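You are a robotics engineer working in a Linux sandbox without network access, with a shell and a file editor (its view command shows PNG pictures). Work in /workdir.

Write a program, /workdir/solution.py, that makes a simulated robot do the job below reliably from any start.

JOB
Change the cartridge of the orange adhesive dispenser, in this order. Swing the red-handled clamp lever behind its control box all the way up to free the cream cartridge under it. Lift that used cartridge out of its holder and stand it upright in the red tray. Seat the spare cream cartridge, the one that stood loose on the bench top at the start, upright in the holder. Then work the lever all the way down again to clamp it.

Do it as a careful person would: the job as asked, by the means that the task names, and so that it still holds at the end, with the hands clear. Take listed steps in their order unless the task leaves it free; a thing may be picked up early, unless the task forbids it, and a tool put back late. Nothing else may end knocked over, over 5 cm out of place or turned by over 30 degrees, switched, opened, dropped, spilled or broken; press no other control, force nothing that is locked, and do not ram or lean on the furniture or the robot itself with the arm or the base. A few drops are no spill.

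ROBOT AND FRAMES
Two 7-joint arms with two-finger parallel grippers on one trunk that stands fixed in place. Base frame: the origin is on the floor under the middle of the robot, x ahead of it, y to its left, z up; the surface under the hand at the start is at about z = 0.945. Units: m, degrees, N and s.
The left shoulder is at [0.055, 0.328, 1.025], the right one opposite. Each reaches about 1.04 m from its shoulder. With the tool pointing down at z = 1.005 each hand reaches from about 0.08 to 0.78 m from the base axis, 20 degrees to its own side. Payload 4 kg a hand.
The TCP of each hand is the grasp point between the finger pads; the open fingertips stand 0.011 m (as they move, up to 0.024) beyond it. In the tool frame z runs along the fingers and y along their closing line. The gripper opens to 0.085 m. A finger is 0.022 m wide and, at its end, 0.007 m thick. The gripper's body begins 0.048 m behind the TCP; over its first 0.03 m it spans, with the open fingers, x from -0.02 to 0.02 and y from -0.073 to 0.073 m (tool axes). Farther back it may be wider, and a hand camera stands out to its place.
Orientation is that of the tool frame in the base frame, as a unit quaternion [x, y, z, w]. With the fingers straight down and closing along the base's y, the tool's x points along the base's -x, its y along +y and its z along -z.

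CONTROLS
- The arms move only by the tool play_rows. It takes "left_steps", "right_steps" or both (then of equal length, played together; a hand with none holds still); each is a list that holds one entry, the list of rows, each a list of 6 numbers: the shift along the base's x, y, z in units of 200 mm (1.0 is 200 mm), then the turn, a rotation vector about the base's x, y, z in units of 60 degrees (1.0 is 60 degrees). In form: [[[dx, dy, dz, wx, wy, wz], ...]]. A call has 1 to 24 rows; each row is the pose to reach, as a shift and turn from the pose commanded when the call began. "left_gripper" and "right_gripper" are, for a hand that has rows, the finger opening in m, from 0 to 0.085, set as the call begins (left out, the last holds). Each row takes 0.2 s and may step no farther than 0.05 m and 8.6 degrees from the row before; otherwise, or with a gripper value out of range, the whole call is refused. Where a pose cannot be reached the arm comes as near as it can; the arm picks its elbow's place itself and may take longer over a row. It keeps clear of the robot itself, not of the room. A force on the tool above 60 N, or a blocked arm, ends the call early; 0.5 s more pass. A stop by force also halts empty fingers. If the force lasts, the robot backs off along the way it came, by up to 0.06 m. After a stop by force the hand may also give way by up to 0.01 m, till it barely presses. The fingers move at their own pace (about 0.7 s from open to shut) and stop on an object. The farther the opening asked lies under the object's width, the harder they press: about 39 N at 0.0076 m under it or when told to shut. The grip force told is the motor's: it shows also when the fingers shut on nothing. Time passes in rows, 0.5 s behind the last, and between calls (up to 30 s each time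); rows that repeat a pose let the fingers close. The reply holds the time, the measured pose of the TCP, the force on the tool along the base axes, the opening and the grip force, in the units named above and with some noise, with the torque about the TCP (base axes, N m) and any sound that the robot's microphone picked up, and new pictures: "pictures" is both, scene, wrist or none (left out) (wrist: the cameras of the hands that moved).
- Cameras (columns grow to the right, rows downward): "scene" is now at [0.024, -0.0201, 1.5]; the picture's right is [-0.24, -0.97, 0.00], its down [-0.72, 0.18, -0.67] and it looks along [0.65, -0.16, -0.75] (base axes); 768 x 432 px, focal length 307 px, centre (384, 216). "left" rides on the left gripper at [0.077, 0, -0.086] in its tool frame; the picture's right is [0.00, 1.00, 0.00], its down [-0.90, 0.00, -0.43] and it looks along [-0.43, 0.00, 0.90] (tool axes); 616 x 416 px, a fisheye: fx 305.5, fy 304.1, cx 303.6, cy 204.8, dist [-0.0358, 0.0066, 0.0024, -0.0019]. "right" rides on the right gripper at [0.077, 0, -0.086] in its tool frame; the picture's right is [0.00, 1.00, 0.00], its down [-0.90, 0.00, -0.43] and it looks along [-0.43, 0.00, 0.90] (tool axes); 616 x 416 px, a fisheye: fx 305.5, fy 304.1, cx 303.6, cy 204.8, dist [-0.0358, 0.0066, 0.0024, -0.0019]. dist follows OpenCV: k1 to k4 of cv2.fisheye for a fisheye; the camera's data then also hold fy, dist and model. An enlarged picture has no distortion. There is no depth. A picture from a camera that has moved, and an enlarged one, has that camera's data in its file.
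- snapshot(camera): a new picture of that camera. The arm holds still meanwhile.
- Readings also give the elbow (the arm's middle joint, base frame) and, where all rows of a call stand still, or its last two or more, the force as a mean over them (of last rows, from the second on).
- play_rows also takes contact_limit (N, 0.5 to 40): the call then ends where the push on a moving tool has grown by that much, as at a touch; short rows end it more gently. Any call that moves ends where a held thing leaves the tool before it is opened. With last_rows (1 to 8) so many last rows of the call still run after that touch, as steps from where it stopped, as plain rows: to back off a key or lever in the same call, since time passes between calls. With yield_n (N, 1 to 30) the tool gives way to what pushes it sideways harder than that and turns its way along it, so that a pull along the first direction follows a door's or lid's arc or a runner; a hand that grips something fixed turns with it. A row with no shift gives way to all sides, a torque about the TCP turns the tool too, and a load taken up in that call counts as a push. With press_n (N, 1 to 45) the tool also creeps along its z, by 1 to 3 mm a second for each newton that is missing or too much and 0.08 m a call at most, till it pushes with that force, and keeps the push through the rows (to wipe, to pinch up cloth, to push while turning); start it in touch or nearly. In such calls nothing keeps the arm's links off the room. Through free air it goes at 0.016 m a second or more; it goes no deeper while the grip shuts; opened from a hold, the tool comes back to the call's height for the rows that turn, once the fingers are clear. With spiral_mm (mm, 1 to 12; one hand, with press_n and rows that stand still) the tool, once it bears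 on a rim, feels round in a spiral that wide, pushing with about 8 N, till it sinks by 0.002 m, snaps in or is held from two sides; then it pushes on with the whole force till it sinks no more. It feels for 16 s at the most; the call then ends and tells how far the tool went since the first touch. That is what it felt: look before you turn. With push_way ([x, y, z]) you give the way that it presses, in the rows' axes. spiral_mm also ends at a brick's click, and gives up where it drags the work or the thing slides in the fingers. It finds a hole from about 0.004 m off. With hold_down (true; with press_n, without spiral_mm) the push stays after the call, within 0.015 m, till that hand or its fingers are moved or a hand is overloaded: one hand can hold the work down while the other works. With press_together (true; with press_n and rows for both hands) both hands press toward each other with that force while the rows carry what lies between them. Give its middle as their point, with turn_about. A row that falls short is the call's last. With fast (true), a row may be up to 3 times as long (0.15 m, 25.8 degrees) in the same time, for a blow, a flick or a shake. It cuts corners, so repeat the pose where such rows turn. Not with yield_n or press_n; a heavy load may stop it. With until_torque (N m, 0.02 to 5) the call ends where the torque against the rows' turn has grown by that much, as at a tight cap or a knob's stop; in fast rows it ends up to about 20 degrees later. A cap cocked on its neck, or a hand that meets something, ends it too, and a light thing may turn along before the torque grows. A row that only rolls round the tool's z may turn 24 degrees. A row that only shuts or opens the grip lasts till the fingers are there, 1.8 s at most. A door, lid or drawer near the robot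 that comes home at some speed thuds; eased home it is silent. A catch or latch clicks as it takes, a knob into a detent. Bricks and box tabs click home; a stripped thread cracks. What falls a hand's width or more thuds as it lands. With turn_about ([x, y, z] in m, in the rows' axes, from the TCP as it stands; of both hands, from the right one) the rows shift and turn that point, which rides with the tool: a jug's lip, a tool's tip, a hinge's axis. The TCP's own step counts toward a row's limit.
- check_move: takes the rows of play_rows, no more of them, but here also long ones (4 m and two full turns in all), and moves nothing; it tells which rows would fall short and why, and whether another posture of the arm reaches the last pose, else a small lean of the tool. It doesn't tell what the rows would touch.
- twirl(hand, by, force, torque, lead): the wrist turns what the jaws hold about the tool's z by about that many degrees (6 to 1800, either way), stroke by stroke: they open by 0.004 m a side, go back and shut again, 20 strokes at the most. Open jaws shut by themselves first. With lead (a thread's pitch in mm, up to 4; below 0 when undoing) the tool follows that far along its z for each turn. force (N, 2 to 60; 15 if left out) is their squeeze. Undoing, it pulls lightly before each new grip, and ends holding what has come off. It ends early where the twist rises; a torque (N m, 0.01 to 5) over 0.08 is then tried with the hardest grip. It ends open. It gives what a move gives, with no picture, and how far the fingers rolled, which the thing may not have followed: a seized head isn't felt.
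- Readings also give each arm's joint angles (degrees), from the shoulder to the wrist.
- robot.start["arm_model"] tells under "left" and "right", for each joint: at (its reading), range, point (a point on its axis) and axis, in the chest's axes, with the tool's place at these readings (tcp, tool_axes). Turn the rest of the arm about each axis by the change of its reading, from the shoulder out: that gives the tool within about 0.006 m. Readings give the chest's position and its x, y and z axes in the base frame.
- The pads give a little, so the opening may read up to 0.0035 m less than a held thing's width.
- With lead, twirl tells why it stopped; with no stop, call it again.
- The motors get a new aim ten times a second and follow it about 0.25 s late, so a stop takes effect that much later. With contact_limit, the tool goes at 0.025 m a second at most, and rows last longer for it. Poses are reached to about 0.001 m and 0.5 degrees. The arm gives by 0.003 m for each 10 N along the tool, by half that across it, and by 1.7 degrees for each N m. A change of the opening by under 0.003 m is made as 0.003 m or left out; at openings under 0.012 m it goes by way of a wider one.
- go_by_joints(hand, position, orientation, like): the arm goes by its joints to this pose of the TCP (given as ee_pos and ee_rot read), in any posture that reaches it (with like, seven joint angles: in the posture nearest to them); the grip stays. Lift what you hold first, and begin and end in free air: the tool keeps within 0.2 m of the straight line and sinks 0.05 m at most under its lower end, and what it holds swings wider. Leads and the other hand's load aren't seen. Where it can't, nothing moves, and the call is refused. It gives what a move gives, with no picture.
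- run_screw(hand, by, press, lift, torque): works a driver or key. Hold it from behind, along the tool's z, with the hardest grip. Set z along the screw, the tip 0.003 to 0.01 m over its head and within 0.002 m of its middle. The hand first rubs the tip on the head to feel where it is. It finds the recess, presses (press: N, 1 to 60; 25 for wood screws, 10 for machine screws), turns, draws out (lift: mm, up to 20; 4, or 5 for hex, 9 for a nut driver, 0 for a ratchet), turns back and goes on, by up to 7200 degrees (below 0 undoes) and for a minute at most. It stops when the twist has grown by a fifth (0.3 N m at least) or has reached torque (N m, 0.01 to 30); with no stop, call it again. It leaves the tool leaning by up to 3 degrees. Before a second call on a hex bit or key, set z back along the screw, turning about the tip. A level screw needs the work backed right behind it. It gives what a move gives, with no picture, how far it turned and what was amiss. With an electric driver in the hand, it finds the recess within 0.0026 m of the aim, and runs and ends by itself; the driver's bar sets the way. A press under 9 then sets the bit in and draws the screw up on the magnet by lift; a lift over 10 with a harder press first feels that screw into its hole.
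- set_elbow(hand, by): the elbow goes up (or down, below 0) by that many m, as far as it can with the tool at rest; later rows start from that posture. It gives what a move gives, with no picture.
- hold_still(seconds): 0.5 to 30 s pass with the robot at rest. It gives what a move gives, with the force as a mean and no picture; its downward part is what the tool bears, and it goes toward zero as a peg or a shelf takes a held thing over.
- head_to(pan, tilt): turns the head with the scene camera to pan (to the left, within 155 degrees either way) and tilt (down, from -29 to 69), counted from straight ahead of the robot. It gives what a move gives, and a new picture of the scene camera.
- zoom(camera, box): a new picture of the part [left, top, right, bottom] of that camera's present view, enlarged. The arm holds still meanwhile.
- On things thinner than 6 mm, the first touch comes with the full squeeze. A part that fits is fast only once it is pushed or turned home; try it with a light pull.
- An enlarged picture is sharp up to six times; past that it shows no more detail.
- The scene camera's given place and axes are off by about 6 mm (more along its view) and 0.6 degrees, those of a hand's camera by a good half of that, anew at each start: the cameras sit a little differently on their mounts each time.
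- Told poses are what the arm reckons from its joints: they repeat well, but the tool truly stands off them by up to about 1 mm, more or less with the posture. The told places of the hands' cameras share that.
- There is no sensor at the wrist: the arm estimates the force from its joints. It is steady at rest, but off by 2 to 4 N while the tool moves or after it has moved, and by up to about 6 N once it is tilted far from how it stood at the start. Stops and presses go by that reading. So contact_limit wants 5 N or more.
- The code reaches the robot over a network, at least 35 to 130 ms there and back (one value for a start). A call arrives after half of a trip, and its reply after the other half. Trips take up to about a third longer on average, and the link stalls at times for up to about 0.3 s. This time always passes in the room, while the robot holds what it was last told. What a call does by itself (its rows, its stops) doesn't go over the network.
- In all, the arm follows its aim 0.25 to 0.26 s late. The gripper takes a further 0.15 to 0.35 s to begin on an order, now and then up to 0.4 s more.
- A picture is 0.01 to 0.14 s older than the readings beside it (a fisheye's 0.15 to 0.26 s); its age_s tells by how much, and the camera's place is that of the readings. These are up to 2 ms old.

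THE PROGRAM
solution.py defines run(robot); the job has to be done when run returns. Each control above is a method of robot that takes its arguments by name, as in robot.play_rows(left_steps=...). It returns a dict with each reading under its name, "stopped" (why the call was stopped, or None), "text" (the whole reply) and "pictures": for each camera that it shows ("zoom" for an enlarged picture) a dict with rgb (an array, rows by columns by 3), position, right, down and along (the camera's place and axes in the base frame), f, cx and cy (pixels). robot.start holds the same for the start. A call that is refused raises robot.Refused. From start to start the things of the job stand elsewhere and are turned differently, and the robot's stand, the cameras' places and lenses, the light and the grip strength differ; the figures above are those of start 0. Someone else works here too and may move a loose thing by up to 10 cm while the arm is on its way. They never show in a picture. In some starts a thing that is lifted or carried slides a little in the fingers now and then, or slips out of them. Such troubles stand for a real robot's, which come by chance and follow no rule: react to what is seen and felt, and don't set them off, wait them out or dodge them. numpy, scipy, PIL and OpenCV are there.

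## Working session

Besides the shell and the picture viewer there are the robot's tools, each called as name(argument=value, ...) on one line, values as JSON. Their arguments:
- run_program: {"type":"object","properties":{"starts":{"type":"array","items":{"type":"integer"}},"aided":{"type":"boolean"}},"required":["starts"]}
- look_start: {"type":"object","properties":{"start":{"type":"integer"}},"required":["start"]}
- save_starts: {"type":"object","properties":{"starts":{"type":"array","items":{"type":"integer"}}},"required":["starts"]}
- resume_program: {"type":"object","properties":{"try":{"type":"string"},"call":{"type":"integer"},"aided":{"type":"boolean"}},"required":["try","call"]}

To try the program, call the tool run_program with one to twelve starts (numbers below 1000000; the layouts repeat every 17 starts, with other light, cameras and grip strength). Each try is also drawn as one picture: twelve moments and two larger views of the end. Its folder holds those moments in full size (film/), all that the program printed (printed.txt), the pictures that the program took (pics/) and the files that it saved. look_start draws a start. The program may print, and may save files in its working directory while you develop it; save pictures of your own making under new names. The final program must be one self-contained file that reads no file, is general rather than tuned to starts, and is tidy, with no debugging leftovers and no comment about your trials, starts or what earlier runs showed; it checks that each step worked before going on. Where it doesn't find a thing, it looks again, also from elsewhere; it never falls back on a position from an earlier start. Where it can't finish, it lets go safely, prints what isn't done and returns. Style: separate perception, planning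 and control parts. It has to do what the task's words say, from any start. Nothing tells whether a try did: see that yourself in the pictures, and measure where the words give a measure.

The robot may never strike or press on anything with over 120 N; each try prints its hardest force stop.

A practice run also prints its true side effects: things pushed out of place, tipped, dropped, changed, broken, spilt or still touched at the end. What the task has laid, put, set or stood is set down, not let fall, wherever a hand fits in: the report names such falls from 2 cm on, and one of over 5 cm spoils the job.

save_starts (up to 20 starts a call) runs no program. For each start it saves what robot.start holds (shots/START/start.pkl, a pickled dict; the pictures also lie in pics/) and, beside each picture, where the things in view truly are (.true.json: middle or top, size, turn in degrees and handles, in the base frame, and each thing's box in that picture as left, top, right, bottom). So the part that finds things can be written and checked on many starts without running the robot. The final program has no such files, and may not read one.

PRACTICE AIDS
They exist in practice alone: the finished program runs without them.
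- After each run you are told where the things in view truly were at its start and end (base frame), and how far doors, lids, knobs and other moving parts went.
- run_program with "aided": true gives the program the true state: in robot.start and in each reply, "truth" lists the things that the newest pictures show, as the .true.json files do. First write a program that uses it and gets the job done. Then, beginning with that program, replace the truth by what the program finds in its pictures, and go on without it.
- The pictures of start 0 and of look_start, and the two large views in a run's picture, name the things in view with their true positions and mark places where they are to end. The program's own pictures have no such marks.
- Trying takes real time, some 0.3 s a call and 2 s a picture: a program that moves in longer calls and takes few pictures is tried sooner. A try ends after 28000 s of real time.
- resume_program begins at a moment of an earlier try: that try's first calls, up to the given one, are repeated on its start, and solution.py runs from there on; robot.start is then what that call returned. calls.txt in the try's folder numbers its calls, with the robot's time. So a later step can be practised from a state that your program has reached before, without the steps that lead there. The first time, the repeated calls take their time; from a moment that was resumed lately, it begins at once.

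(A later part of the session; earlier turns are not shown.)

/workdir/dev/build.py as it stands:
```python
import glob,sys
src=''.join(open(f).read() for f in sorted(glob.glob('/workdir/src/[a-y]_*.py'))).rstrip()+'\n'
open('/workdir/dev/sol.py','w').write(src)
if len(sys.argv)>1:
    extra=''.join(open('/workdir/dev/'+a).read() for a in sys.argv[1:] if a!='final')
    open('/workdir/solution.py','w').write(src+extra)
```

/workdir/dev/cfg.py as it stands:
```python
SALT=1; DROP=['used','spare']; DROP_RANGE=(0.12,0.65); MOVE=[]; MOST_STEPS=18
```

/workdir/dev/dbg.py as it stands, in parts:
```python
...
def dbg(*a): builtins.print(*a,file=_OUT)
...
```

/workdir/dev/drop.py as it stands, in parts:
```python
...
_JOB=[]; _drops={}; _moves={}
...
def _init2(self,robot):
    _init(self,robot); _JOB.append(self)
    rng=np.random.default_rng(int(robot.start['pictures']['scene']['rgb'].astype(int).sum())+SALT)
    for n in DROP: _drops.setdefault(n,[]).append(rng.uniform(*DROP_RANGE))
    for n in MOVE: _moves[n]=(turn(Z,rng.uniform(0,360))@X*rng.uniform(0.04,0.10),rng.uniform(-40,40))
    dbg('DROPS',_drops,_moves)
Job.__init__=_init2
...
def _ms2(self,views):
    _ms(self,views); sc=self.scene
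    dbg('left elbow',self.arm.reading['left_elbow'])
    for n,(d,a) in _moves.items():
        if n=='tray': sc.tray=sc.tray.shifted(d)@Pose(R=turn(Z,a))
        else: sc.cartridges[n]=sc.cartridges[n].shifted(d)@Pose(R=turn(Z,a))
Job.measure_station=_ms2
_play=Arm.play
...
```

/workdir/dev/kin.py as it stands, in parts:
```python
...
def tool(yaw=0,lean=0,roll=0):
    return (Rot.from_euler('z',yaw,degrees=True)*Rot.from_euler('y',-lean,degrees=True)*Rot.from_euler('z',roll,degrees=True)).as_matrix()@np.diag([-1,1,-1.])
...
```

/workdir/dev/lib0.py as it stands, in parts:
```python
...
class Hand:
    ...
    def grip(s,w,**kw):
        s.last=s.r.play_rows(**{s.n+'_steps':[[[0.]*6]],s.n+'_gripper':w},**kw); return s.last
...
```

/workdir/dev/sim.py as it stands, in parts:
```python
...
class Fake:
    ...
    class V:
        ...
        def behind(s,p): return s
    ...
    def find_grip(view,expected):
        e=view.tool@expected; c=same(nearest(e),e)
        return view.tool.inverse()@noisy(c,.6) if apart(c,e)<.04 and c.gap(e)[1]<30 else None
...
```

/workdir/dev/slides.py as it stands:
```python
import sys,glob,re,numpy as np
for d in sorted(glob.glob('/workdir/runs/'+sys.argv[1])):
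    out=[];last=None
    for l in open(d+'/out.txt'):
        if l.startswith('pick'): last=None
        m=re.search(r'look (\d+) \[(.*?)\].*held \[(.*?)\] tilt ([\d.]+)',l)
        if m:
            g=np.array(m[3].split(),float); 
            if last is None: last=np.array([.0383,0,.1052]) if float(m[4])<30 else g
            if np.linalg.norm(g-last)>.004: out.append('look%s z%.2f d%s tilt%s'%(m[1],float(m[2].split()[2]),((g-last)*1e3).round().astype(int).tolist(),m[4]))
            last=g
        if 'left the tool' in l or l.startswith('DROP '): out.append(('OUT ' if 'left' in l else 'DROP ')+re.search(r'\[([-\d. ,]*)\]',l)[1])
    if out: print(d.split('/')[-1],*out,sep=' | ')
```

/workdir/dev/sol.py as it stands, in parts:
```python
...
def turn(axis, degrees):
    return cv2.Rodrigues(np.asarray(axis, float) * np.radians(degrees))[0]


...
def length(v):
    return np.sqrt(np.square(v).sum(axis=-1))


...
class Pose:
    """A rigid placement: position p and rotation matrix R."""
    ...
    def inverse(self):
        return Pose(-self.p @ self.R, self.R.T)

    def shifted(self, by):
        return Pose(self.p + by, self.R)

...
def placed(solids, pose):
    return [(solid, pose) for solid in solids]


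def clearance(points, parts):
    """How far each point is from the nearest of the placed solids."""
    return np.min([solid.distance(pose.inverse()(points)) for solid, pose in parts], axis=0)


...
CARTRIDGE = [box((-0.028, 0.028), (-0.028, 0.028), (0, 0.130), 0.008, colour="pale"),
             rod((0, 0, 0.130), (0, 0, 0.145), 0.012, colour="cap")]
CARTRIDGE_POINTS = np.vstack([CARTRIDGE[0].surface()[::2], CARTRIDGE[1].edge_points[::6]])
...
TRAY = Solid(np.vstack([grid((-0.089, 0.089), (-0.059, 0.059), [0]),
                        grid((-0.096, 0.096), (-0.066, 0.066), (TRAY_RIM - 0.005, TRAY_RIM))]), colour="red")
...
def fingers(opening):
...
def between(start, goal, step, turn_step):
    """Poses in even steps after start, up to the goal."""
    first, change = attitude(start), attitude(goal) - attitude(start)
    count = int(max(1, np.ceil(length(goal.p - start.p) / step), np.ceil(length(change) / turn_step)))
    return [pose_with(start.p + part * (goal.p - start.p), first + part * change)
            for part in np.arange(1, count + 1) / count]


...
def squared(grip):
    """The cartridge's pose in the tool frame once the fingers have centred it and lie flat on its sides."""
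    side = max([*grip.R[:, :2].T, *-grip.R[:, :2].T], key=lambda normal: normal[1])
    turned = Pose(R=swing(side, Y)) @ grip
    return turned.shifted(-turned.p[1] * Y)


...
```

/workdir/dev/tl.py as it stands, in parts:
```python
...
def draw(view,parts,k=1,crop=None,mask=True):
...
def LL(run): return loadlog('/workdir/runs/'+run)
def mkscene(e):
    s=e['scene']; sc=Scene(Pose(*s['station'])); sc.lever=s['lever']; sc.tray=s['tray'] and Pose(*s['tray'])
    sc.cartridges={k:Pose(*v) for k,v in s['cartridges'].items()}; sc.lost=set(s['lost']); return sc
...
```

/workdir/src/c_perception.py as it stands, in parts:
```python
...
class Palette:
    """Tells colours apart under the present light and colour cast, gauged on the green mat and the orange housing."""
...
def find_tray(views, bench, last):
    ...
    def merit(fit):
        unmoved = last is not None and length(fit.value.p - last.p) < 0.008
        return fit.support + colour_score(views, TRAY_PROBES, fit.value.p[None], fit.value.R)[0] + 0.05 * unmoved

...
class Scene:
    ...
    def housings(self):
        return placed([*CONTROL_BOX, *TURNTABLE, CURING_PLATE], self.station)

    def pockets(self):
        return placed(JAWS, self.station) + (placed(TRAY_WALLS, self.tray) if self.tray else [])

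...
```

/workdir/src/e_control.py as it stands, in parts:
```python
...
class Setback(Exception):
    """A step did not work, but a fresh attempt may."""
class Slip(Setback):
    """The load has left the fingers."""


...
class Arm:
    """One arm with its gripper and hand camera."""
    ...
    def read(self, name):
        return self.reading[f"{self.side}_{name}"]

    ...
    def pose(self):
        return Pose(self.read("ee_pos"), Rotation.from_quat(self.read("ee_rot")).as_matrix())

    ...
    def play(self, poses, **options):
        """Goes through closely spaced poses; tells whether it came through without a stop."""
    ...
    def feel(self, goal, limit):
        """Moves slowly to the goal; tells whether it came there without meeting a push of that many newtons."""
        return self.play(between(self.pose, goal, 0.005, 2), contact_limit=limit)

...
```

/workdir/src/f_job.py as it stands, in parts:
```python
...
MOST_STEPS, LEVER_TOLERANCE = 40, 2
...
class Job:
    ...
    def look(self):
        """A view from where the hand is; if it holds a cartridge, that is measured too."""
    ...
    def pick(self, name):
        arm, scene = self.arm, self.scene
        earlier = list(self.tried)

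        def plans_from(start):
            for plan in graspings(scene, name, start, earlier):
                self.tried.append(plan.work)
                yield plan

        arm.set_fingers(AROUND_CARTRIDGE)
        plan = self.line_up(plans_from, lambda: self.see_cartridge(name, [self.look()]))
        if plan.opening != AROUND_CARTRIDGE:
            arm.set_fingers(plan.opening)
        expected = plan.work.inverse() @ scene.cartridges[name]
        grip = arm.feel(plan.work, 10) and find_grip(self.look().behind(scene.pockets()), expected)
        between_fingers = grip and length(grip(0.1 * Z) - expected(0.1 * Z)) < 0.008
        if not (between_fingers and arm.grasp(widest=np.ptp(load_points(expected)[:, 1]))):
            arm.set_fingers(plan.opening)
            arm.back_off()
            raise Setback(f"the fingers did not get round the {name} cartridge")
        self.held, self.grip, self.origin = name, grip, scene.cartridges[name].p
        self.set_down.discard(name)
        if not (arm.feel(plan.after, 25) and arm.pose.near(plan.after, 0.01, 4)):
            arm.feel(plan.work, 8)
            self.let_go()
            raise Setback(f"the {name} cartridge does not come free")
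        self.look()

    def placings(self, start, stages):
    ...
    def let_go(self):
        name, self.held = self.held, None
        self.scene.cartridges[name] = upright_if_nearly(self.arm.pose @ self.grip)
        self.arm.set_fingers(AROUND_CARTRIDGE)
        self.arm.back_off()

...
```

View /workdir/dev/m131.png

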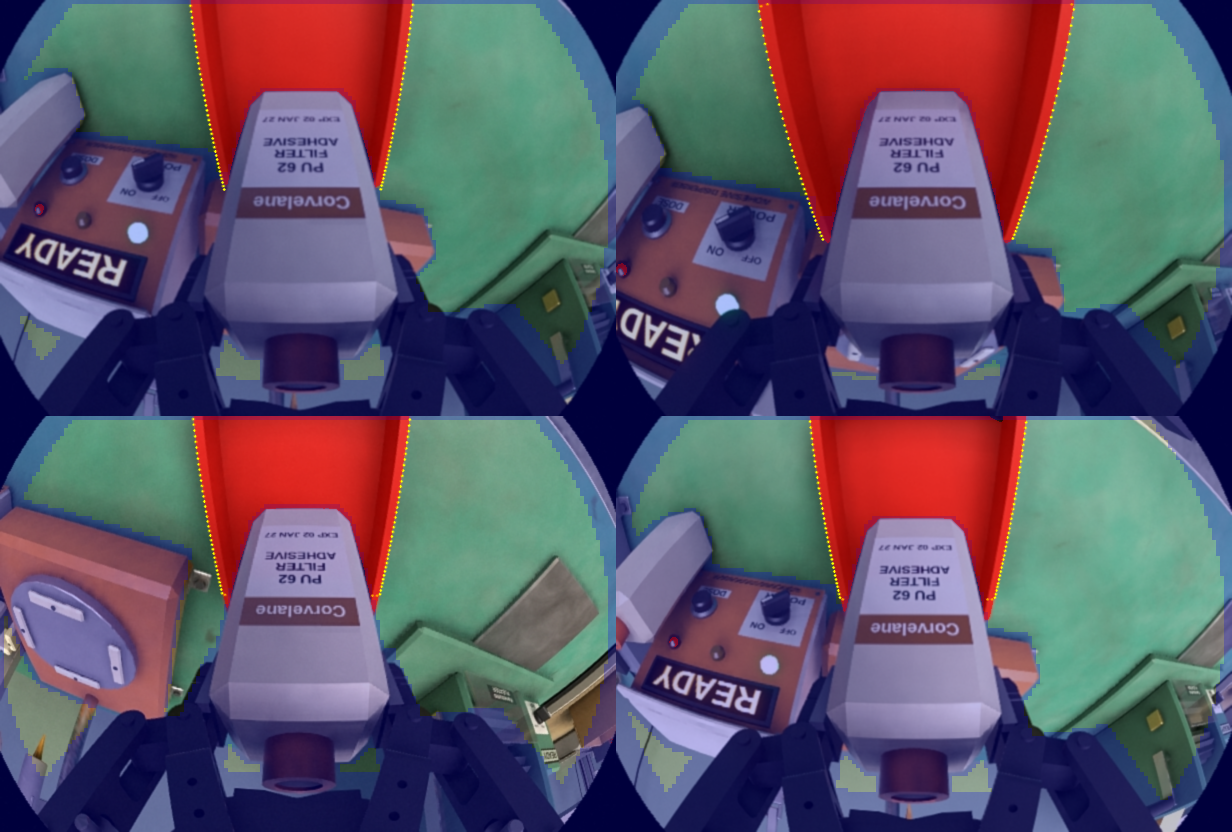

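```bash
cd /workdir; sed -i 's/+ 0.05 \* unmoved/+ 0.1 * unmoved/' src/c_perception.py; cd dev; python build.py; python q2.py '019_*' '021_*' '014_*' | grep -E '[ \[][0-9]{2,}[],]' | cut -c1-200; python slides.py '0[01][0-9]_*' | cut -c1-250; sed -n 100,135p sim.py
```

```text
014_start100 11:3mm[1, 1, 1, 1] 12:21mm[4, 37, 37, 37] 13:22mm[0, 32, 29, 29] 14:5mm[1, 1, 1, 1] 23:76mm[1, 1, 1, 1] 24:75mm[1, 1, 1, 1] 0.3
014_start110 11:5mm[0, 29, 29, 29] 12:4mm[0, 9, 9, 9] 13:21mm[1, 1, 1, 1] 0.2
019_start117 11:2mm[0, 30, 30, 30] 12:1mm[1, 1, 1, 1] 13:26mm[0, 0, 0, 0] 22:14mm[0, 0, 0, 0] 23:14mm[0, 0, 0, 0] 0.3
OUT=io.StringIO(); VERB=False; DETAIL=os.environ.get('D')
def log(*a): builtins.print(*a,file=sys.stdout if VERB else OUT)
def stub(w,rng):
    def noisy(p,k=1): return (p@Pose(CARTRIDGE_MIDDLE)).nudged(k*np.r_[rng.normal(0,.0007,3),rng.normal(0,.6,3)])@Pose(-CARTRIDGE_MIDDLE)
    class V:
        def __init__(s,pic,tool,*a): s.tool=tool; s.pose=tool@Pose(CAMERA_PLACE,swing(Z,CAMERA_SIGHT))
        def behind(s,p): return s
        def faces(s,pt,a=42): return angle_between(pt-s.pose.p,s.pose.R[:,2])<a and length(pt-s.pose.p)<.65
        def shows(s,*a): return True
    def same(p,old):
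        return min((p@Pose(R=turn(Z,r)) for r in range(0,360,90)),key=lambda q:q.gap(old)[1])
    def nearest(p): return min((w.pose(n) for n in('used','spare')),key=lambda c:apart(c,p))
    def find_grip(view,expected):
        e=view.tool@expected; c=same(nearest(e),e)
        return view.tool.inverse()@noisy(c,.6) if apart(c,e)<.04 and c.gap(e)[1]<30 else None
    def fit_cartridge(views,guess,spread):
        c=same(nearest(guess),guess)
        return Fit(noisy(c),.9,200) if apart(c,guess)<.02 and c.gap(guess)[1]<20 else None
    def find_cartridges(views,bench,fixtures,standing):
        return [upright_if_nearly(noisy(c)) for c in(w.pose('used'),w.pose('spare')) if c.p[2]>.8 and any(v.faces(c(CARTRIDGE_MIDDLE),55) for v in views)
                and clearance(c(CARTRIDGE_MIDDLE),fixtures)>0 and not(standing and(c.tilt>4 or c.p[2]>.875))]
    tray=lambda *a:Pose([*w.pose('tray').p[:2],.86],turn(Z,w.pose('tray').yaw))
    def survey(s): s.scene=S.Scene(w.station); s.scene.tray=tray(); s.scene.cartridges['spare']=w.pose('spare'); s.surveyed=True; s.scene.lever=100
    def swing_lever(s,t): s.scene.lever=t; w.d.mocap_pos[w.m.body('lever').mocapid[0]]=lever_pose(w.station,0).p+(t<50)*Z
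    S.Palette=lambda x:1; S.View,S.find_grip,S.fit_cartridge,S.find_cartridges,S.fit_tray,S.Job.survey,S.Job.swing_lever=V,find_grip,fit_cartridge,find_cartridges,tray,survey,swing_lever
    S.print=lambda *a:log('>>>',*a)
def trace(name):
    f=getattr(S.Job,name,None)
    def g(s,*a,**k):
        w=s.arm.robot.w; log(name,*[x for x in a if isinstance(x,str)],'|',describe(w,w.pose(a[0])) if a and a[0] in('used','spare') else '',('grip %s slant %d hand %s'%(s.grip.p,180-s.grip.tilt,attitude(s.arm.pose).round())) if s.held else ''); return f(s,*a,**k)
    if f: setattr(S.Job,name,g)
for n in('pick','put','search','shove'): trace(n)
_g=S.graspings
def graspings(sc,name,start,tried):
    n=0
    for p in _g(sc,name,start,tried):Traceback (most recent call last):
  File "/workdir/dev/slides.py", line 4, in <module>
    for l in open(d+'/out.txt'):
             ~~~~^^^^^^^^^^^^^^
FileNotFoundError: [Errno 2] No such file or directory: '/workdir/runs/002_start4/out.txt'
```

```bash
cd /workdir/dev; sed -i 's/S.fit_tray,/S.find_tray,/' sim.py; python slides.py '01[0-9]_*' | cut -c1-260; cat > q1.py <<'E'
from t9 import *
ims=[]
for run,i in [('019_start119',9),('019_start119',10)]:
    L=LL(run); pal=Palette(L[0]['pic']['rgb'])
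    e=L[i]; sc=mkscene(e); v=V(e,e['mount'],pal)
    g=find_grip(v.behind(sc.pockets()),squared(Pose(*e['grip']))) if e['held'] else v.tool.inverse()@sc.cartridges['used']
    ims.append(draw(v,placed(CARTRIDGE,v.tool@g),mask=False))
cv2.imwrite('m131.png',np.hstack(ims)[...,::-1])
E
python q1.py
```

```text
010_start34 | DROP  0.658 -0.119  1.117
010_start35 | DROP  0.636 -0.083  1.148
010_start36 | DROP 0.532 0.012 1.188
010_start37 | DROP  0.659 -0.071  1.052 | DROP  0.406 -0.149  1.187
010_start46 | DROP  0.511 -0.006  1.246 | look17 z1.03 d[15, 2, 21] tilt11.9 | look18 z1.04 d[-15, -2, -21] tilt11.5 | DROP  0.456 -0.092  1.188
011_start34 | DROP  0.477 -0.022  1.186
011_start35 | DROP  0.639 -0.081  1.215 | look20 z1.03 d[-48, 0, 7] tilt0.3 | look39 z1.03 d[-48, 0, 6] tilt0.7 | DROP  0.539 -0.036  1.166 | look40 z1.03 d[-1, 6, 24] tilt2.9 | DROP  0.216 -0.107  1.002 | DROP  0.49  -0.083  1.186
011_start36 | DROP  0.645 -0.069  1.188 | DROP  0.7   -0.009  0.96 
011_start46 | DROP  0.57  -0.01   1.204 | DROP 0.337 0.064 1.187 | DROP  0.252 -0.115  1.187
012_start52 | look17 z1.05 d[0, 0, 7] tilt1.5
012_start53 | OUT 0.6814, -0.0841, 1.1709 | look27 z1.03 d[-48, 0, 6] tilt0.2 | look38 z1.03 d[-48, 0, 7] tilt0.2 | look58 z1.03 d[-48, 0, 7] tilt0.7 | look70 z1.03 d[-49, 1, 7] tilt0.2 | OUT 0.615, -0.058, 1.0139 | look93 z1.03 d[-48, 0, 8] tilt0.6 | look107 
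013_start56 | DROP 0.418 0.156 1.186 | DROP  0.614 -0.054  1.187
013_start57 | DROP 0.522 0.033 1.216 | look19 z1.04 d[-3, 0, 10] tilt4.4 | DROP  0.351 -0.093  1.187 | OUT 0.3431, -0.1389, 1.1865 | OUT 0.3567, -0.2054, 0.9519
013_start58 | DROP 0.507 0.011 1.188 | DROP  0.508 -0.072  1.174
013_start59 | DROP 0.431 0.13  1.215 | OUT 0.3401, -0.0971, 1.1856 | look55 z0.98 d[-3, 0, 3] tilt1.7
013_start60 | OUT 0.7099, -0.0208, 1.036 | DROP  0.711 -0.016  1.016 | look27 z1.05 d[-150, 0, -44] tilt0.2 | DROP  0.452 -0.061  1.187
014_start102 | look16 z1.03 d[46, 0, -25] tilt0.3
014_start103 | look11 z1.04 d[0, 0, 7] tilt1.5 | look17 z1.05 d[43, -1, 0] tilt27.4 | OUT 0.6301, -0.0855, 1.1836
014_start106 | look11 z1.04 d[0, 1, 10] tilt2.2
014_start111 | OUT 0.4474, -0.0611, 1.1875
019_start117 | look17 z1.05 d[0, -1, 4] tilt0.9
019_start118 | look17 z1.05 d[1, 0, 6] tilt1.0
019_start119 | look10 z1.05 d[-2, 4, 39] tilt6.3 | OUT 0.3287, 0.0559, 1.2383 | look20 z1.02 d[2, -3, -4] tilt3.1 | look21 z1.19 d[6, 0, 2] tilt75.5 | look24 z1.02 d[-1, 0, 5] tilt2.5 | look25 z0.97 d[6, -1, 0] tilt0.7 | look35 z1.03 d[46, 0, -25] tilt0.2
019_start122 | look17 z1.05 d[1, 0, 7] tilt1.1
```

View /workdir/dev/m131.png

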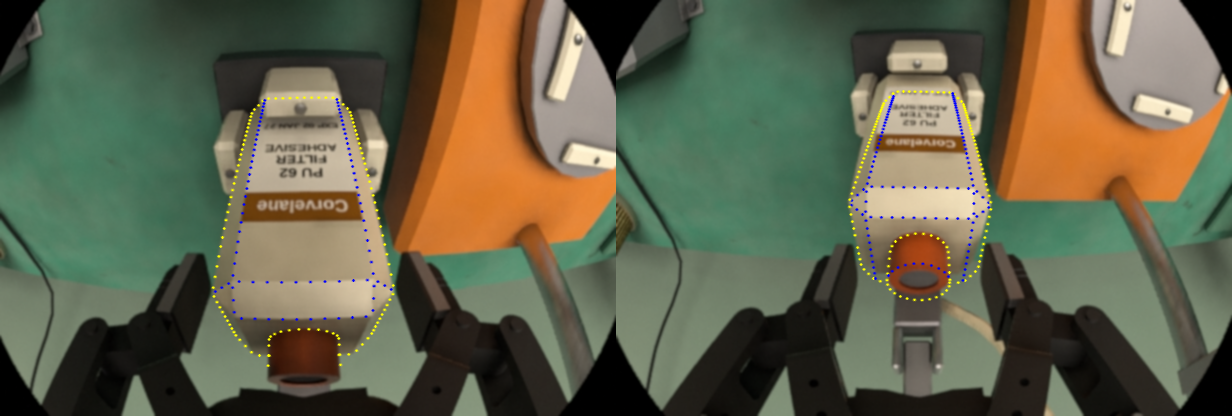

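```bash
cd /workdir; python - <<'E'
p='src/f_job.py'; s=open(p).read()
old='''            arm.feel(plan.work, 8)
            self.let_go()
            raise Setback(f"the {name} cartridge does not come free")
        self.look()
'''
new='''            self.put_back(plan)
            raise Setback(f"the {name} cartridge does not come free")
        self.look()
        if length(self.grip.inverse().p - grip.inverse().p) > 0.02:
            self.put_back(plan)
            raise Slip(f"the {name} cartridge has slid too far to be carried")

    def put_back(self, plan):
        self.arm.feel(plan.work, 8)
        self.let_go()
'''
assert old in s; open(p,'w').write(s.replace(old,new))
p='src/e_control.py'; s=open(p).read()
s=s.replace('"""The load has left the fingers."""','"""The load has slid in the fingers, or out of them."""'); open(p,'w').write(s)
p='dev/drop.py'; s=open(p).read()
old=s[s.index("    for n in MOVE:"):s.index("    dbg('DROPS'")]
s=s.replace(old,"    _moves['rng']=rng\n")
old=s[s.index("    for n,(d,a) in _moves.items():"):s.index("Job.measure_station=_ms2")]
new='''    rng=_moves['rng']
    for n in MOVE:
        for _ in range(200):
            d,a=turn(Z,rng.uniform(0,360))@X*rng.uniform(0.05,0.10),rng.uniform(-30,30)
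            q=(sc.tray if n=='tray' else sc.cartridges[n]).shifted(d)@Pose(R=turn(Z,a))
            pts=q(TRAY.edge_points if n=='tray' else CARTRIDGE_POINTS)
            other=placed(CARTRIDGE,sc.cartridges['spare']) if n=='tray' else placed([TRAY],sc.tray)
            if clearance(pts,sc.housings()+other).min()>0.02 and q.p[0]>0.21: break
        dbg('MOVE',n,d.round(3),round(a))
        if n=='tray': sc.tray=q
        else: sc.cartridges[n]=q
'''
s=s.replace(old,new)
s+='''_grasp=Arm.grasp; _slid=set()
def _grasp2(self,widest):
    job=_JOB[0]; n='used' if self.pose.p[0]>.5 else 'spare'
    if n in SLIDE and n not in _slid:
        _slid.add(n); dbg('SLIDE',n); self.play(between(self.pose,self.pose.shifted(0.026*Z),0.01,3))
    return _grasp(self,widest)
Arm.grasp=_grasp2
'''
open(p,'w').write(s)
open('dev/cfg.py','w').write("\n\nSALT=1; DROP=[]; DROP_RANGE=(0.12,0.65); MOVE=['tray','spare']; SLIDE=[]; MOST_STEPS=18\n")
E
cd dev; python build.py dbg.py cfg.py drop.py; cat sum.sh show.sh
```

```text
#!/bin/bash
# sum.sh run : compact story
grep -E "^(DROP|>>>|pick|put|search|swing|left el|Trace|[A-Za-z]*Error)|identify|new_cart|check:" /workdir/runs/$1/out.txt | sed -n '/^left el/,$p' | sed 's/, /,/g; s/  */ /g; s/array//g; s/right hand would fall short: //' | cut -c1-${2:-170} | uniq
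#!/bin/bash
# show.sh run [from-pattern] [lines]
f=/workdir/runs/$1/out.txt
if [ -n "$2" ]; then n=$(grep -n -m1 -E "$2" $f | cut -d: -f1); n=$((n>${4:-4}?n-${4:-4}:1)); else n=1; fi
tail -n +$n $f | head -n ${3:-60} | sed 's/, /,/g; s/  */ /g; s/array//g; s/ q\[[^]]*\]//; s/stopped in row/stop/; s/(right hand): the force on the tool changed.*//' | cut -c1-230
```

run_program(starts=[100,102,104,110,117,131], aided=true)

```text
start 100: the program ran to its end; ended at 196 s after 139 calls; force stops 0; side effects: none; picture: runs/022_start100/film.png
truly, at the start (base frame, m): adhesive coupling lever middle [0.694, -0.033, 1.05], turned to 100.1 degrees (shut 0.0, open 103.0); adhesive cartridge middle [0.71, -0.02, 0.953], turned -90.0 degrees; hold tray top [0.372, 0.111, 0.864], turned -76.0 degrees; adhesive cartridge middle [0.433, -0.115, 0.932], turned 103.0 degrees; adhesive holder top [0.71, -0.02, 0.88], turned -90.0 degrees; curing plate heat dial middle [0.359, -0.28, 0.902], turned to -0.0 degrees (shut 0.0, open 180.0); parts tray middle [0.372, 0.111, 0.88], turned -76.0 degrees; adhesive dispenser dose button middle [0.47, -0.075, 0.915], slid to -0.0 (shut 0.0, open 0.005); adhesive turntable middle [0.61, 0.17, 0.929], turned to 0.0 degrees (shut 0.0, open 360.0); filter end cap middle [0.395, -0.59, 0.867], turned 90.0 degrees; pleat pack middle [0.541, -0.591, 0.915], turned 90.0 degrees; adhesive dispenser power switch middle [0.469, 0.005, 0.908], turned to 90.0 degrees (shut 0.0, open 90.0); pleating machine crank middle [0.58, 0.715, 1.026], turned to 0.0 degrees (shut 0.0, open 360.0)
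truly, at the end (base frame, m): adhesive coupling lever middle [0.694, -0.033, 1.05], turned to 100.1 degrees (shut 0.0, open 103.0); adhesive cartridge middle [0.372, 0.111, 0.936], turned -76.0 degrees; hold tray top [0.372, 0.111, 0.864], turned -76.0 degrees; adhesive cartridge middle [0.71, -0.019, 0.952], turned 90.0 degrees; adhesive holder top [0.71, -0.02, 0.88], turned -90.0 degrees; curing plate heat dial middle [0.359, -0.28, 0.902], turned to -0.0 degrees (shut 0.0, open 180.0); adhesive dispenser dose button middle [0.47, -0.075, 0.915], slid to -0.0 (shut 0.0, open 0.005); adhesive dispenser power switch middle [0.469, 0.005, 0.908], turned to 90.0 degrees (shut 0.0, open 90.0)
truly, parts that move: adhesive coupling lever turns from 0 (shut) to 103 (open) degrees: 100.1 at the start, -0 to 100.2 on the way, 100.1 at the end; curing plate heat dial turns from 0 (shut) to 180 (open) degrees: -0 at the start, -0 to -0 on the way, -0 at the end; adhesive dispenser dose button slides from 0 (shut) to 5 (open) mm: -0 at the start, -0 to -0 on the way, -0 at the end; adhesive turntable turns from 0 (shut) to 360 (open) degrees: 0 at the start, 0 to 0 on the way, 0 at the end; adhesive dispenser power switch turns from 0 (shut) to 90 (open) degrees: 90 at the start, 90 to 90 on the way, 90 at the end; pleating machine crank turns from 0 (shut) to 360 (open) degrees: 0 at the start, 0 to 0 on the way, 0 at the end
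The cartridge is changed and clamped.

start 102: the program ran to its end; ended at 220 s after 141 calls; force stops 0; side effects: none; picture: runs/022_start102/film.png
truly, at the start (base frame, m): adhesive coupling lever middle [0.644, -0.133, 1.05], turned to 100.1 degrees (shut 0.0, open 103.0); adhesive cartridge middle [0.66, -0.12, 0.953], turned -90.0 degrees; hold tray top [0.264, 0.093, 0.864], turned -167.0 degrees; adhesive cartridge middle [0.363, -0.163, 0.932], turned 44.0 degrees; adhesive holder top [0.66, -0.12, 0.88], turned -90.0 degrees; curing plate heat dial middle [0.309, -0.38, 0.902], turned to -0.0 degrees (shut 0.0, open 180.0); adhesive dispenser dose button middle [0.42, -0.175, 0.915], slid to -0.0 (shut 0.0, open 0.005); adhesive dispenser power switch middle [0.419, -0.095, 0.908], turned to 90.0 degrees (shut 0.0, open 90.0); pleating machine crank middle [0.53, 0.615, 1.026], turned to 0.0 degrees (shut 0.0, open 360.0); parts tray middle [0.264, 0.093, 0.88], turned -167.0 degrees; adhesive turntable middle [0.56, 0.07, 0.929], turned to 0.0 degrees (shut 0.0, open 360.0); pleating roller carriage middle [0.53, 0.63, 0.938], slid to -0.0 (shut 0.0, open 0.012); pleating roller middle [0.53, 0.63, 0.938], turned to 0.0 degrees (shut 0.0, open 360.0); filter end cap middle [0.29, -0.649, 0.867], turned 90.0 degrees; pleat pack middle [0.491, -0.691, 0.915], turned 90.0 degrees
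truly, at the end (base frame, m): adhesive coupling lever middle [0.644, -0.133, 1.05], turned to 100.1 degrees (shut 0.0, open 103.0); adhesive cartridge middle [0.264, 0.093, 0.936], turned -67.0 degrees; hold tray top [0.264, 0.093, 0.864], turned -167.0 degrees; adhesive cartridge middle [0.659, -0.119, 0.952], turned 180.0 degrees; adhesive holder top [0.66, -0.12, 0.88], turned -90.0 degrees; adhesive dispenser dose button middle [0.42, -0.175, 0.915], slid to -0.0 (shut 0.0, open 0.005); adhesive dispenser power switch middle [0.419, -0.095, 0.908], turned to 90.0 degrees (shut 0.0, open 90.0); curing plate heat dial middle [0.309, -0.38, 0.902], turned to -0.0 degrees (shut 0.0, open 180.0)
truly, parts that move: adhesive coupling lever turns from 0 (shut) to 103 (open) degrees: 100.1 at the start, -0 to 100.1 on the way, 100.1 at the end; curing plate heat dial turns from 0 (shut) to 180 (open) degrees: -0 at the start, -0 to -0 on the way, -0 at the end; adhesive dispenser dose button slides from 0 (shut) to 5 (open) mm: -0 at the start, -0 to -0 on the way, -0 at the end; adhesive dispenser power switch turns from 0 (shut) to 90 (open) degrees: 90 at the start, 90 to 90 on the way, 90 at the end; pleating machine crank turns from 0 (shut) to 360 (open) degrees: 0 at the start, 0 to 0 on the way, 0 at the end; adhesive turntable turns from 0 (shut) to 360 (open) degrees: 0 at the start, 0 to 0 on the way, 0 at the end; pleating roller carriage slides from 0 (shut) to 12 (open) mm: -0 at the start, -0 to -0 on the way, -0 at the end; pleating roller turns from 0 (shut) to 360 (open) degrees: 0 at the start, 0 to 0 on the way, 0 at the end
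The cartridge is changed and clamped.

start 104: the program ran to its end; ended at 205 s after 138 calls; force stops 0; side effects: none; picture: runs/022_start104/film.png
truly, at the start (base frame, m): adhesive coupling lever middle [0.694, -0.083, 1.05], turned to 100.1 degrees (shut 0.0, open 103.0); adhesive cartridge middle [0.71, -0.07, 0.953], turned -90.0 degrees; hold tray top [0.319, 0.179, 0.864], turned -154.0 degrees; adhesive cartridge middle [0.414, -0.148, 0.932], turned -112.0 degrees; adhesive holder top [0.71, -0.07, 0.88], turned -90.0 degrees; curing plate heat dial middle [0.359, -0.33, 0.902], turned to -0.0 degrees (shut 0.0, open 180.0); parts tray middle [0.319, 0.179, 0.88], turned -154.0 degrees; adhesive dispenser dose button middle [0.47, -0.125, 0.915], slid to -0.0 (shut 0.0, open 0.005); adhesive dispenser power switch middle [0.469, -0.045, 0.908], turned to 90.0 degrees (shut 0.0, open 90.0); adhesive turntable middle [0.61, 0.12, 0.929], turned to 0.0 degrees (shut 0.0, open 360.0); pleating machine crank middle [0.58, 0.665, 1.026], turned to 0.0 degrees (shut 0.0, open 360.0); pleat pack middle [0.541, -0.641, 0.915], turned 90.0 degrees; filter end cap middle [0.288, -0.64, 0.867], turned 90.0 degrees; pleating roller middle [0.58, 0.68, 0.938], turned to 0.0 degrees (shut 0.0, open 360.0); pleating roller carriage middle [0.58, 0.68, 0.938], slid to -0.0 (shut 0.0, open 0.012)
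truly, at the end (base frame, m): adhesive coupling lever middle [0.694, -0.083, 1.05], turned to 100.1 degrees (shut 0.0, open 103.0); adhesive cartridge middle [0.32, 0.18, 0.936], turned -64.0 degrees; hold tray top [0.319, 0.179, 0.864], turned -154.0 degrees; adhesive cartridge middle [0.71, -0.071, 0.952], turned -90.0 degrees; adhesive holder top [0.71, -0.07, 0.88], turned -90.0 degrees; curing plate heat dial middle [0.359, -0.33, 0.902], turned to -0.0 degrees (shut 0.0, open 180.0); adhesive dispenser dose button middle [0.47, -0.125, 0.915], slid to -0.0 (shut 0.0, open 0.005); adhesive dispenser power switch middle [0.469, -0.045, 0.908], turned to 90.0 degrees (shut 0.0, open 90.0)
truly, parts that move: adhesive coupling lever turns from 0 (shut) to 103 (open) degrees: 100.1 at the start, -0 to 100.1 on the way, 100.1 at the end; curing plate heat dial turns from 0 (shut) to 180 (open) degrees: -0 at the start, -0 to -0 on the way, -0 at the end; adhesive dispenser dose button slides from 0 (shut) to 5 (open) mm: -0 at the start, -0 to -0 on the way, -0 at the end; adhesive dispenser power switch turns from 0 (shut) to 90 (open) degrees: 90 at the start, 90 to 90 on the way, 90 at the end; adhesive turntable turns from 0 (shut) to 360 (open) degrees: 0 at the start, 0 to 0 on the way, 0 at the end; pleating machine crank turns from 0 (shut) to 360 (open) degrees: 0 at the start, 0 to 0 on the way, 0 at the end; pleating roller turns from 0 (shut) to 360 (open) degrees: 0 at the start, 0 to 0 on the way, 0 at the end; pleating roller carriage slides from 0 (shut) to 12 (open) mm: -0 at the start, -0 to -0 on the way, -0 at the end
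The cartridge is changed and clamped.

start 110: the program ran to its end; ended at 202 s after 140 calls; force stops 0; side effects: none; picture: runs/022_start110/film.png
truly, at the start (base frame, m): adhesive coupling lever middle [0.644, -0.083, 1.05], turned to 100.1 degrees (shut 0.0, open 103.0); adhesive cartridge middle [0.66, -0.07, 0.953], turned -90.0 degrees; hold tray top [0.364, 0.308, 0.864], turned -66.0 degrees; adhesive cartridge middle [0.22, -0.107, 0.932], turned 177.0 degrees; adhesive holder top [0.66, -0.07, 0.88], turned -90.0 degrees; curing plate heat dial middle [0.309, -0.33, 0.902], turned to -0.0 degrees (shut 0.0, open 180.0); parts tray middle [0.364, 0.308, 0.88], turned -66.0 degrees; adhesive dispenser dose button middle [0.42, -0.125, 0.915], slid to -0.0 (shut 0.0, open 0.005); adhesive turntable middle [0.56, 0.12, 0.929], turned to 0.0 degrees (shut 0.0, open 360.0); adhesive dispenser power switch middle [0.419, -0.045, 0.908], turned to 90.0 degrees (shut 0.0, open 90.0); pleating machine crank middle [0.53, 0.665, 1.026], turned to 0.0 degrees (shut 0.0, open 360.0); filter end cap middle [0.29, -0.6, 0.867], turned 90.0 degrees; pleat pack middle [0.491, -0.641, 0.915], turned 90.0 degrees; pleating roller carriage middle [0.53, 0.68, 0.938], slid to -0.0 (shut 0.0, open 0.012); pleating roller middle [0.53, 0.68, 0.938], turned to 0.0 degrees (shut 0.0, open 360.0)
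truly, at the end (base frame, m): adhesive coupling lever middle [0.644, -0.083, 1.05], turned to 100.1 degrees (shut 0.0, open 103.0); adhesive cartridge middle [0.364, 0.309, 0.936], turned -66.0 degrees; hold tray top [0.364, 0.308, 0.864], turned -66.0 degrees; adhesive cartridge middle [0.661, -0.071, 0.952], turned 180.0 degrees; adhesive holder top [0.66, -0.07, 0.88], turned -90.0 degrees; adhesive dispenser dose button middle [0.42, -0.125, 0.915], slid to -0.0 (shut 0.0, open 0.005); curing plate heat dial middle [0.309, -0.33, 0.902], turned to -0.0 degrees (shut 0.0, open 180.0); adhesive dispenser power switch middle [0.419, -0.045, 0.908], turned to 90.0 degrees (shut 0.0, open 90.0)
truly, parts that move: adhesive coupling lever turns from 0 (shut) to 103 (open) degrees: 100.1 at the start, -0 to 100.1 on the way, 100.1 at the end; curing plate heat dial turns from 0 (shut) to 180 (open) degrees: -0 at the start, -0 to -0 on the way, -0 at the end; adhesive dispenser dose button slides from 0 (shut) to 5 (open) mm: -0 at the start, -0 to -0 on the way, -0 at the end; adhesive turntable turns from 0 (shut) to 360 (open) degrees: 0 at the start, 0 to 0 on the way, 0 at the end; adhesive dispenser power switch turns from 0 (shut) to 90 (open) degrees: 90 at the start, 90 to 90 on the way, 90 at the end; pleating machine crank turns from 0 (shut) to 360 (open) degrees: 0 at the start, 0 to 0 on the way, 0 at the end; pleating roller carriage slides from 0 (shut) to 12 (open) mm: -0 at the start, -0 to -0 on the way, -0 at the end; pleating roller turns from 0 (shut) to 360 (open) degrees: 0 at the start, 0 to 0 on the way, 0 at the end
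The cartridge is changed and clamped.

start 117: the program ran to its end; ended at 206 s after 140 calls; force stops 0; side effects: none; picture: runs/022_start117/film.png
truly, at the start (base frame, m): adhesive coupling lever middle [0.694, -0.033, 1.05], turned to 100.1 degrees (shut 0.0, open 103.0); adhesive cartridge middle [0.71, -0.02, 0.953], turned -90.0 degrees; hold tray top [0.372, 0.111, 0.864], turned -76.0 degrees; adhesive cartridge middle [0.433, -0.115, 0.932], turned 103.0 degrees; adhesive holder top [0.71, -0.02, 0.88], turned -90.0 degrees; curing plate heat dial middle [0.359, -0.28, 0.902], turned to -0.0 degrees (shut 0.0, open 180.0); parts tray middle [0.372, 0.111, 0.88], turned -76.0 degrees; adhesive dispenser dose button middle [0.47, -0.075, 0.915], slid to -0.0 (shut 0.0, open 0.005); adhesive turntable middle [0.61, 0.17, 0.929], turned to 0.0 degrees (shut 0.0, open 360.0); filter end cap middle [0.395, -0.59, 0.867], turned 90.0 degrees; pleat pack middle [0.541, -0.591, 0.915], turned 90.0 degrees; adhesive dispenser power switch middle [0.469, 0.005, 0.908], turned to 90.0 degrees (shut 0.0, open 90.0); pleating machine crank middle [0.58, 0.715, 1.026], turned to 0.0 degrees (shut 0.0, open 360.0)
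truly, at the end (base frame, m): adhesive coupling lever middle [0.694, -0.033, 1.05], turned to 100.1 degrees (shut 0.0, open 103.0); adhesive cartridge middle [0.378, 0.113, 0.936], turned -76.0 degrees; hold tray top [0.372, 0.111, 0.864], turned -76.0 degrees; adhesive cartridge middle [0.71, -0.02, 0.952], turned 90.0 degrees; adhesive holder top [0.71, -0.02, 0.88], turned -90.0 degrees; curing plate heat dial middle [0.359, -0.28, 0.902], turned to -0.0 degrees (shut 0.0, open 180.0); adhesive dispenser dose button middle [0.47, -0.075, 0.915], slid to -0.0 (shut 0.0, open 0.005); adhesive dispenser power switch middle [0.469, 0.005, 0.908], turned to 90.0 degrees (shut 0.0, open 90.0)
truly, parts that move: adhesive coupling lever turns from 0 (shut) to 103 (open) degrees: 100.1 at the start, -0 to 100.1 on the way, 100.1 at the end; curing plate heat dial turns from 0 (shut) to 180 (open) degrees: -0 at the start, -0 to -0 on the way, -0 at the end; adhesive dispenser dose button slides from 0 (shut) to 5 (open) mm: -0 at the start, -0 to -0 on the way, -0 at the end; adhesive turntable turns from 0 (shut) to 360 (open) degrees: 0 at the start, 0 to 0 on the way, 0 at the end; adhesive dispenser power switch turns from 0 (shut) to 90 (open) degrees: 90 at the start, 90 to 90 on the way, 90 at the end; pleating machine crank turns from 0 (shut) to 360 (open) degrees: 0 at the start, 0 to 0 on the way, 0 at the end
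The cartridge is changed and clamped.

start 131: the program ran to its end; ended at 207 s after 139 calls; force stops 0; side effects: none; picture: runs/022_start131/film.png
truly, at the start (base frame, m): adhesive coupling lever middle [0.644, -0.083, 1.05], turned to 100.1 degrees (shut 0.0, open 103.0); adhesive cartridge middle [0.66, -0.07, 0.953], turned -90.0 degrees; hold tray top [0.254, 0.292, 0.864], turned -87.0 degrees; adhesive cartridge middle [0.252, -0.114, 0.932], turned 14.0 degrees; adhesive holder top [0.66, -0.07, 0.88], turned -90.0 degrees; curing plate heat dial middle [0.309, -0.33, 0.902], turned to -0.0 degrees (shut 0.0, open 180.0); parts tray middle [0.254, 0.292, 0.88], turned -87.0 degrees; adhesive dispenser dose button middle [0.42, -0.125, 0.915], slid to -0.0 (shut 0.0, open 0.005); adhesive turntable middle [0.56, 0.12, 0.929], turned to 0.0 degrees (shut 0.0, open 360.0); adhesive dispenser power switch middle [0.419, -0.045, 0.908], turned to 90.0 degrees (shut 0.0, open 90.0); pleating machine crank middle [0.53, 0.665, 1.026], turned to 0.0 degrees (shut 0.0, open 360.0); pleat pack middle [0.491, -0.641, 0.915], turned 90.0 degrees; filter end cap middle [0.255, -0.64, 0.867], turned 90.0 degrees; pleating roller middle [0.53, 0.68, 0.938], turned to 0.0 degrees (shut 0.0, open 360.0); pleating roller carriage middle [0.53, 0.68, 0.938], slid to -0.0 (shut 0.0, open 0.012)
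truly, at the end (base frame, m): adhesive coupling lever middle [0.644, -0.083, 1.05], turned to 100.1 degrees (shut 0.0, open 103.0); adhesive cartridge middle [0.254, 0.292, 0.936], turned -47.0 degrees; hold tray top [0.254, 0.292, 0.864], turned -87.0 degrees; adhesive cartridge middle [0.659, -0.07, 0.952], turned 0.0 degrees; adhesive holder top [0.66, -0.07, 0.88], turned -90.0 degrees; adhesive dispenser dose button middle [0.42, -0.125, 0.915], slid to -0.0 (shut 0.0, open 0.005); curing plate heat dial middle [0.309, -0.33, 0.902], turned to -0.0 degrees (shut 0.0, open 180.0); adhesive dispenser power switch middle [0.419, -0.045, 0.908], turned to 90.0 degrees (shut 0.0, open 90.0)
truly, parts that move: adhesive coupling lever turns from 0 (shut) to 103 (open) degrees: 100.1 at the start, -0 to 100.1 on the way, 100.1 at the end; curing plate heat dial turns from 0 (shut) to 180 (open) degrees: -0 at the start, -0 to -0 on the way, -0 at the end; adhesive dispenser dose button slides from 0 (shut) to 5 (open) mm: -0 at the start, -0 to -0 on the way, -0 at the end; adhesive turntable turns from 0 (shut) to 360 (open) degrees: 0 at the start, 0 to 0 on the way, 0 at the end; adhesive dispenser power switch turns from 0 (shut) to 90 (open) degrees: 90 at the start, 90 to 90 on the way, 90 at the end; pleating machine crank turns from 0 (shut) to 360 (open) degrees: 0 at the start, 0 to 0 on the way, 0 at the end; pleating roller turns from 0 (shut) to 360 (open) degrees: 0 at the start, 0 to 0 on the way, 0 at the end; pleating roller carriage slides from 0 (shut) to 12 (open) mm: -0 at the start, -0 to -0 on the way, -0 at the end
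The cartridge is changed and clamped.
```

```bash
cd /workdir/dev; for r in 022_start100 022_start117 022_start104; do echo $r; grep -E "^MOVE|update_|^pick|^put|>>>|  look" ../runs/$r/out.txt | sed -n '/^MOVE/,$p' | sed 's/| T.*//; s/, /,/g; s/  */ /g' | grep -vE "^ look" | cut -c1-130; done; printf "\n\nSALT=1; DROP=[]; DROP_RANGE=(0.12,0.65); MOVE=[]; SLIDE=['used','spare']; MOST_STEPS=18\n" > cfg.py; python build.py dbg.py cfg.py drop.py
```

```text
022_start100
MOVE tray [0.011 0.056 0. ] -12
MOVE spare [-0.046 -0.025 0. ] -22
pick used
 update_cartridge True 0.1s {'used': ([0.7094,-0.02,0.9522],0,0),'spare': ([0.3804,-0.1411,0.9328],0,-9)}
put used
 update_tray True 0.2s [0.371 0.111 0.86 ]
 update_tray True 0.2s [0.371 0.111 0.86 ]
 update_tray True 0.2s [0.371 0.111 0.859]
 update_cartridge True 0.1s {'used': ([0.3713,0.1106,0.9362],0,14),'spare': ([0.3804,-0.1411,0.9328],0,-9)}
pick spare
 update_cartridge True 0.2s {'used': ([0.3713,0.1106,0.9362],0,14),'spare': ([0.4319,-0.115,0.932],0,13)}
 update_cartridge True 0.1s {'used': ([0.3713,0.1106,0.9362],0,14),'spare': ([0.4323,-0.1151,0.9322],0,13)}
put spare
 update_cartridge True 0.1s {'used': ([0.3713,0.1106,0.9362],0,14),'spare': ([0.7092,-0.0194,0.952],0,0)}
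 update_tray True 0.3s [0.372 0.11 0.86 ]
 update_cartridge True 0.1s {'used': ([0.3718,0.1104,0.937],0,14),'spare': ([0.7092,-0.0194,0.952],0,0)}
>>> The cartridge is changed and clamped.
022_start117
MOVE tray [-0.081 -0.003 0. ] 21
MOVE spare [-0.085 -0.001 0. ] 3
pick used
 update_cartridge True 0.1s {'used': ([0.7101,-0.02,0.9515],0,0),'spare': ([0.3492,-0.1182,0.9302],0,16)}
put used
 update_tray True 0.2s [0.378 0.113 0.859]
 update_tray True 0.2s [0.378 0.113 0.859]
 update_tray True 0.2s [0.371 0.111 0.859]
 update_cartridge True 0.1s {'used': ([0.3776,0.1125,0.9354],0,14),'spare': ([0.3492,-0.1182,0.9302],0,16)}
pick spare
 update_cartridge True 0.4s {'used': ([0.3776,0.1125,0.9354],0,14),'spare': ([0.4323,-0.1149,0.9315],0,13)}
 update_cartridge True 0.1s {'used': ([0.3776,0.1125,0.9354],0,14),'spare': ([0.433,-0.1151,0.9312],0,13)}
put spare
 update_cartridge True 0.1s {'used': ([0.3776,0.1125,0.9354],0,14),'spare': ([0.7097,-0.0197,0.9515],0,0)}
 update_tray True 0.2s [0.371 0.111 0.859]
 update_cartridge True 0.1s {'used': ([0.3774,0.1125,0.9359],0,13),'spare': ([0.7097,-0.0197,0.9515],0,0)}
>>> The cartridge is changed and clamped.
022_start104
MOVE tray [-0.056 -0.019 0. ] -21
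MOVE spare [-0.077 0.056 0. ] -29
pick used
 update_cartridge True 0.1s {'used': ([0.7123,-0.0713,0.9534],0,0),'spare': ([0.3406,-0.0939,0.932],0,-52)}
put used
 update_tray True 0.2s [0.322 0.18 0.86 ]
 update_tray True 0.3s [0.323 0.18 0.86 ]
 update_tray True 0.3s [0.322 0.179 0.86 ]
 update_cartridge True 0.1s {'used': ([0.3232,0.1802,0.9365],0,26),'spare': ([0.3406,-0.0939,0.932],0,-52)}
pick spare
 update_cartridge True 0.3s {'used': ([0.3232,0.1802,0.9365],0,26),'spare': ([0.4167,-0.1474,0.932],0,-22)}
 update_cartridge True 0.1s {'used': ([0.3232,0.1802,0.9365],0,26),'spare': ([0.4164,-0.149,0.9318],0,-23)}
put spare
 update_cartridge True 0.1s {'used': ([0.3232,0.1802,0.9365],0,26),'spare': ([0.7125,-0.0721,0.9532],0,0)}
 update_tray True 0.3s [0.322 0.179 0.861]
 update_cartridge True 0.1s {'used': ([0.3229,0.18,0.9368],0,26),'spare': ([0.7125,-0.0721,0.9532],0,0)}
>>> The cartridge is changed and clamped.
```

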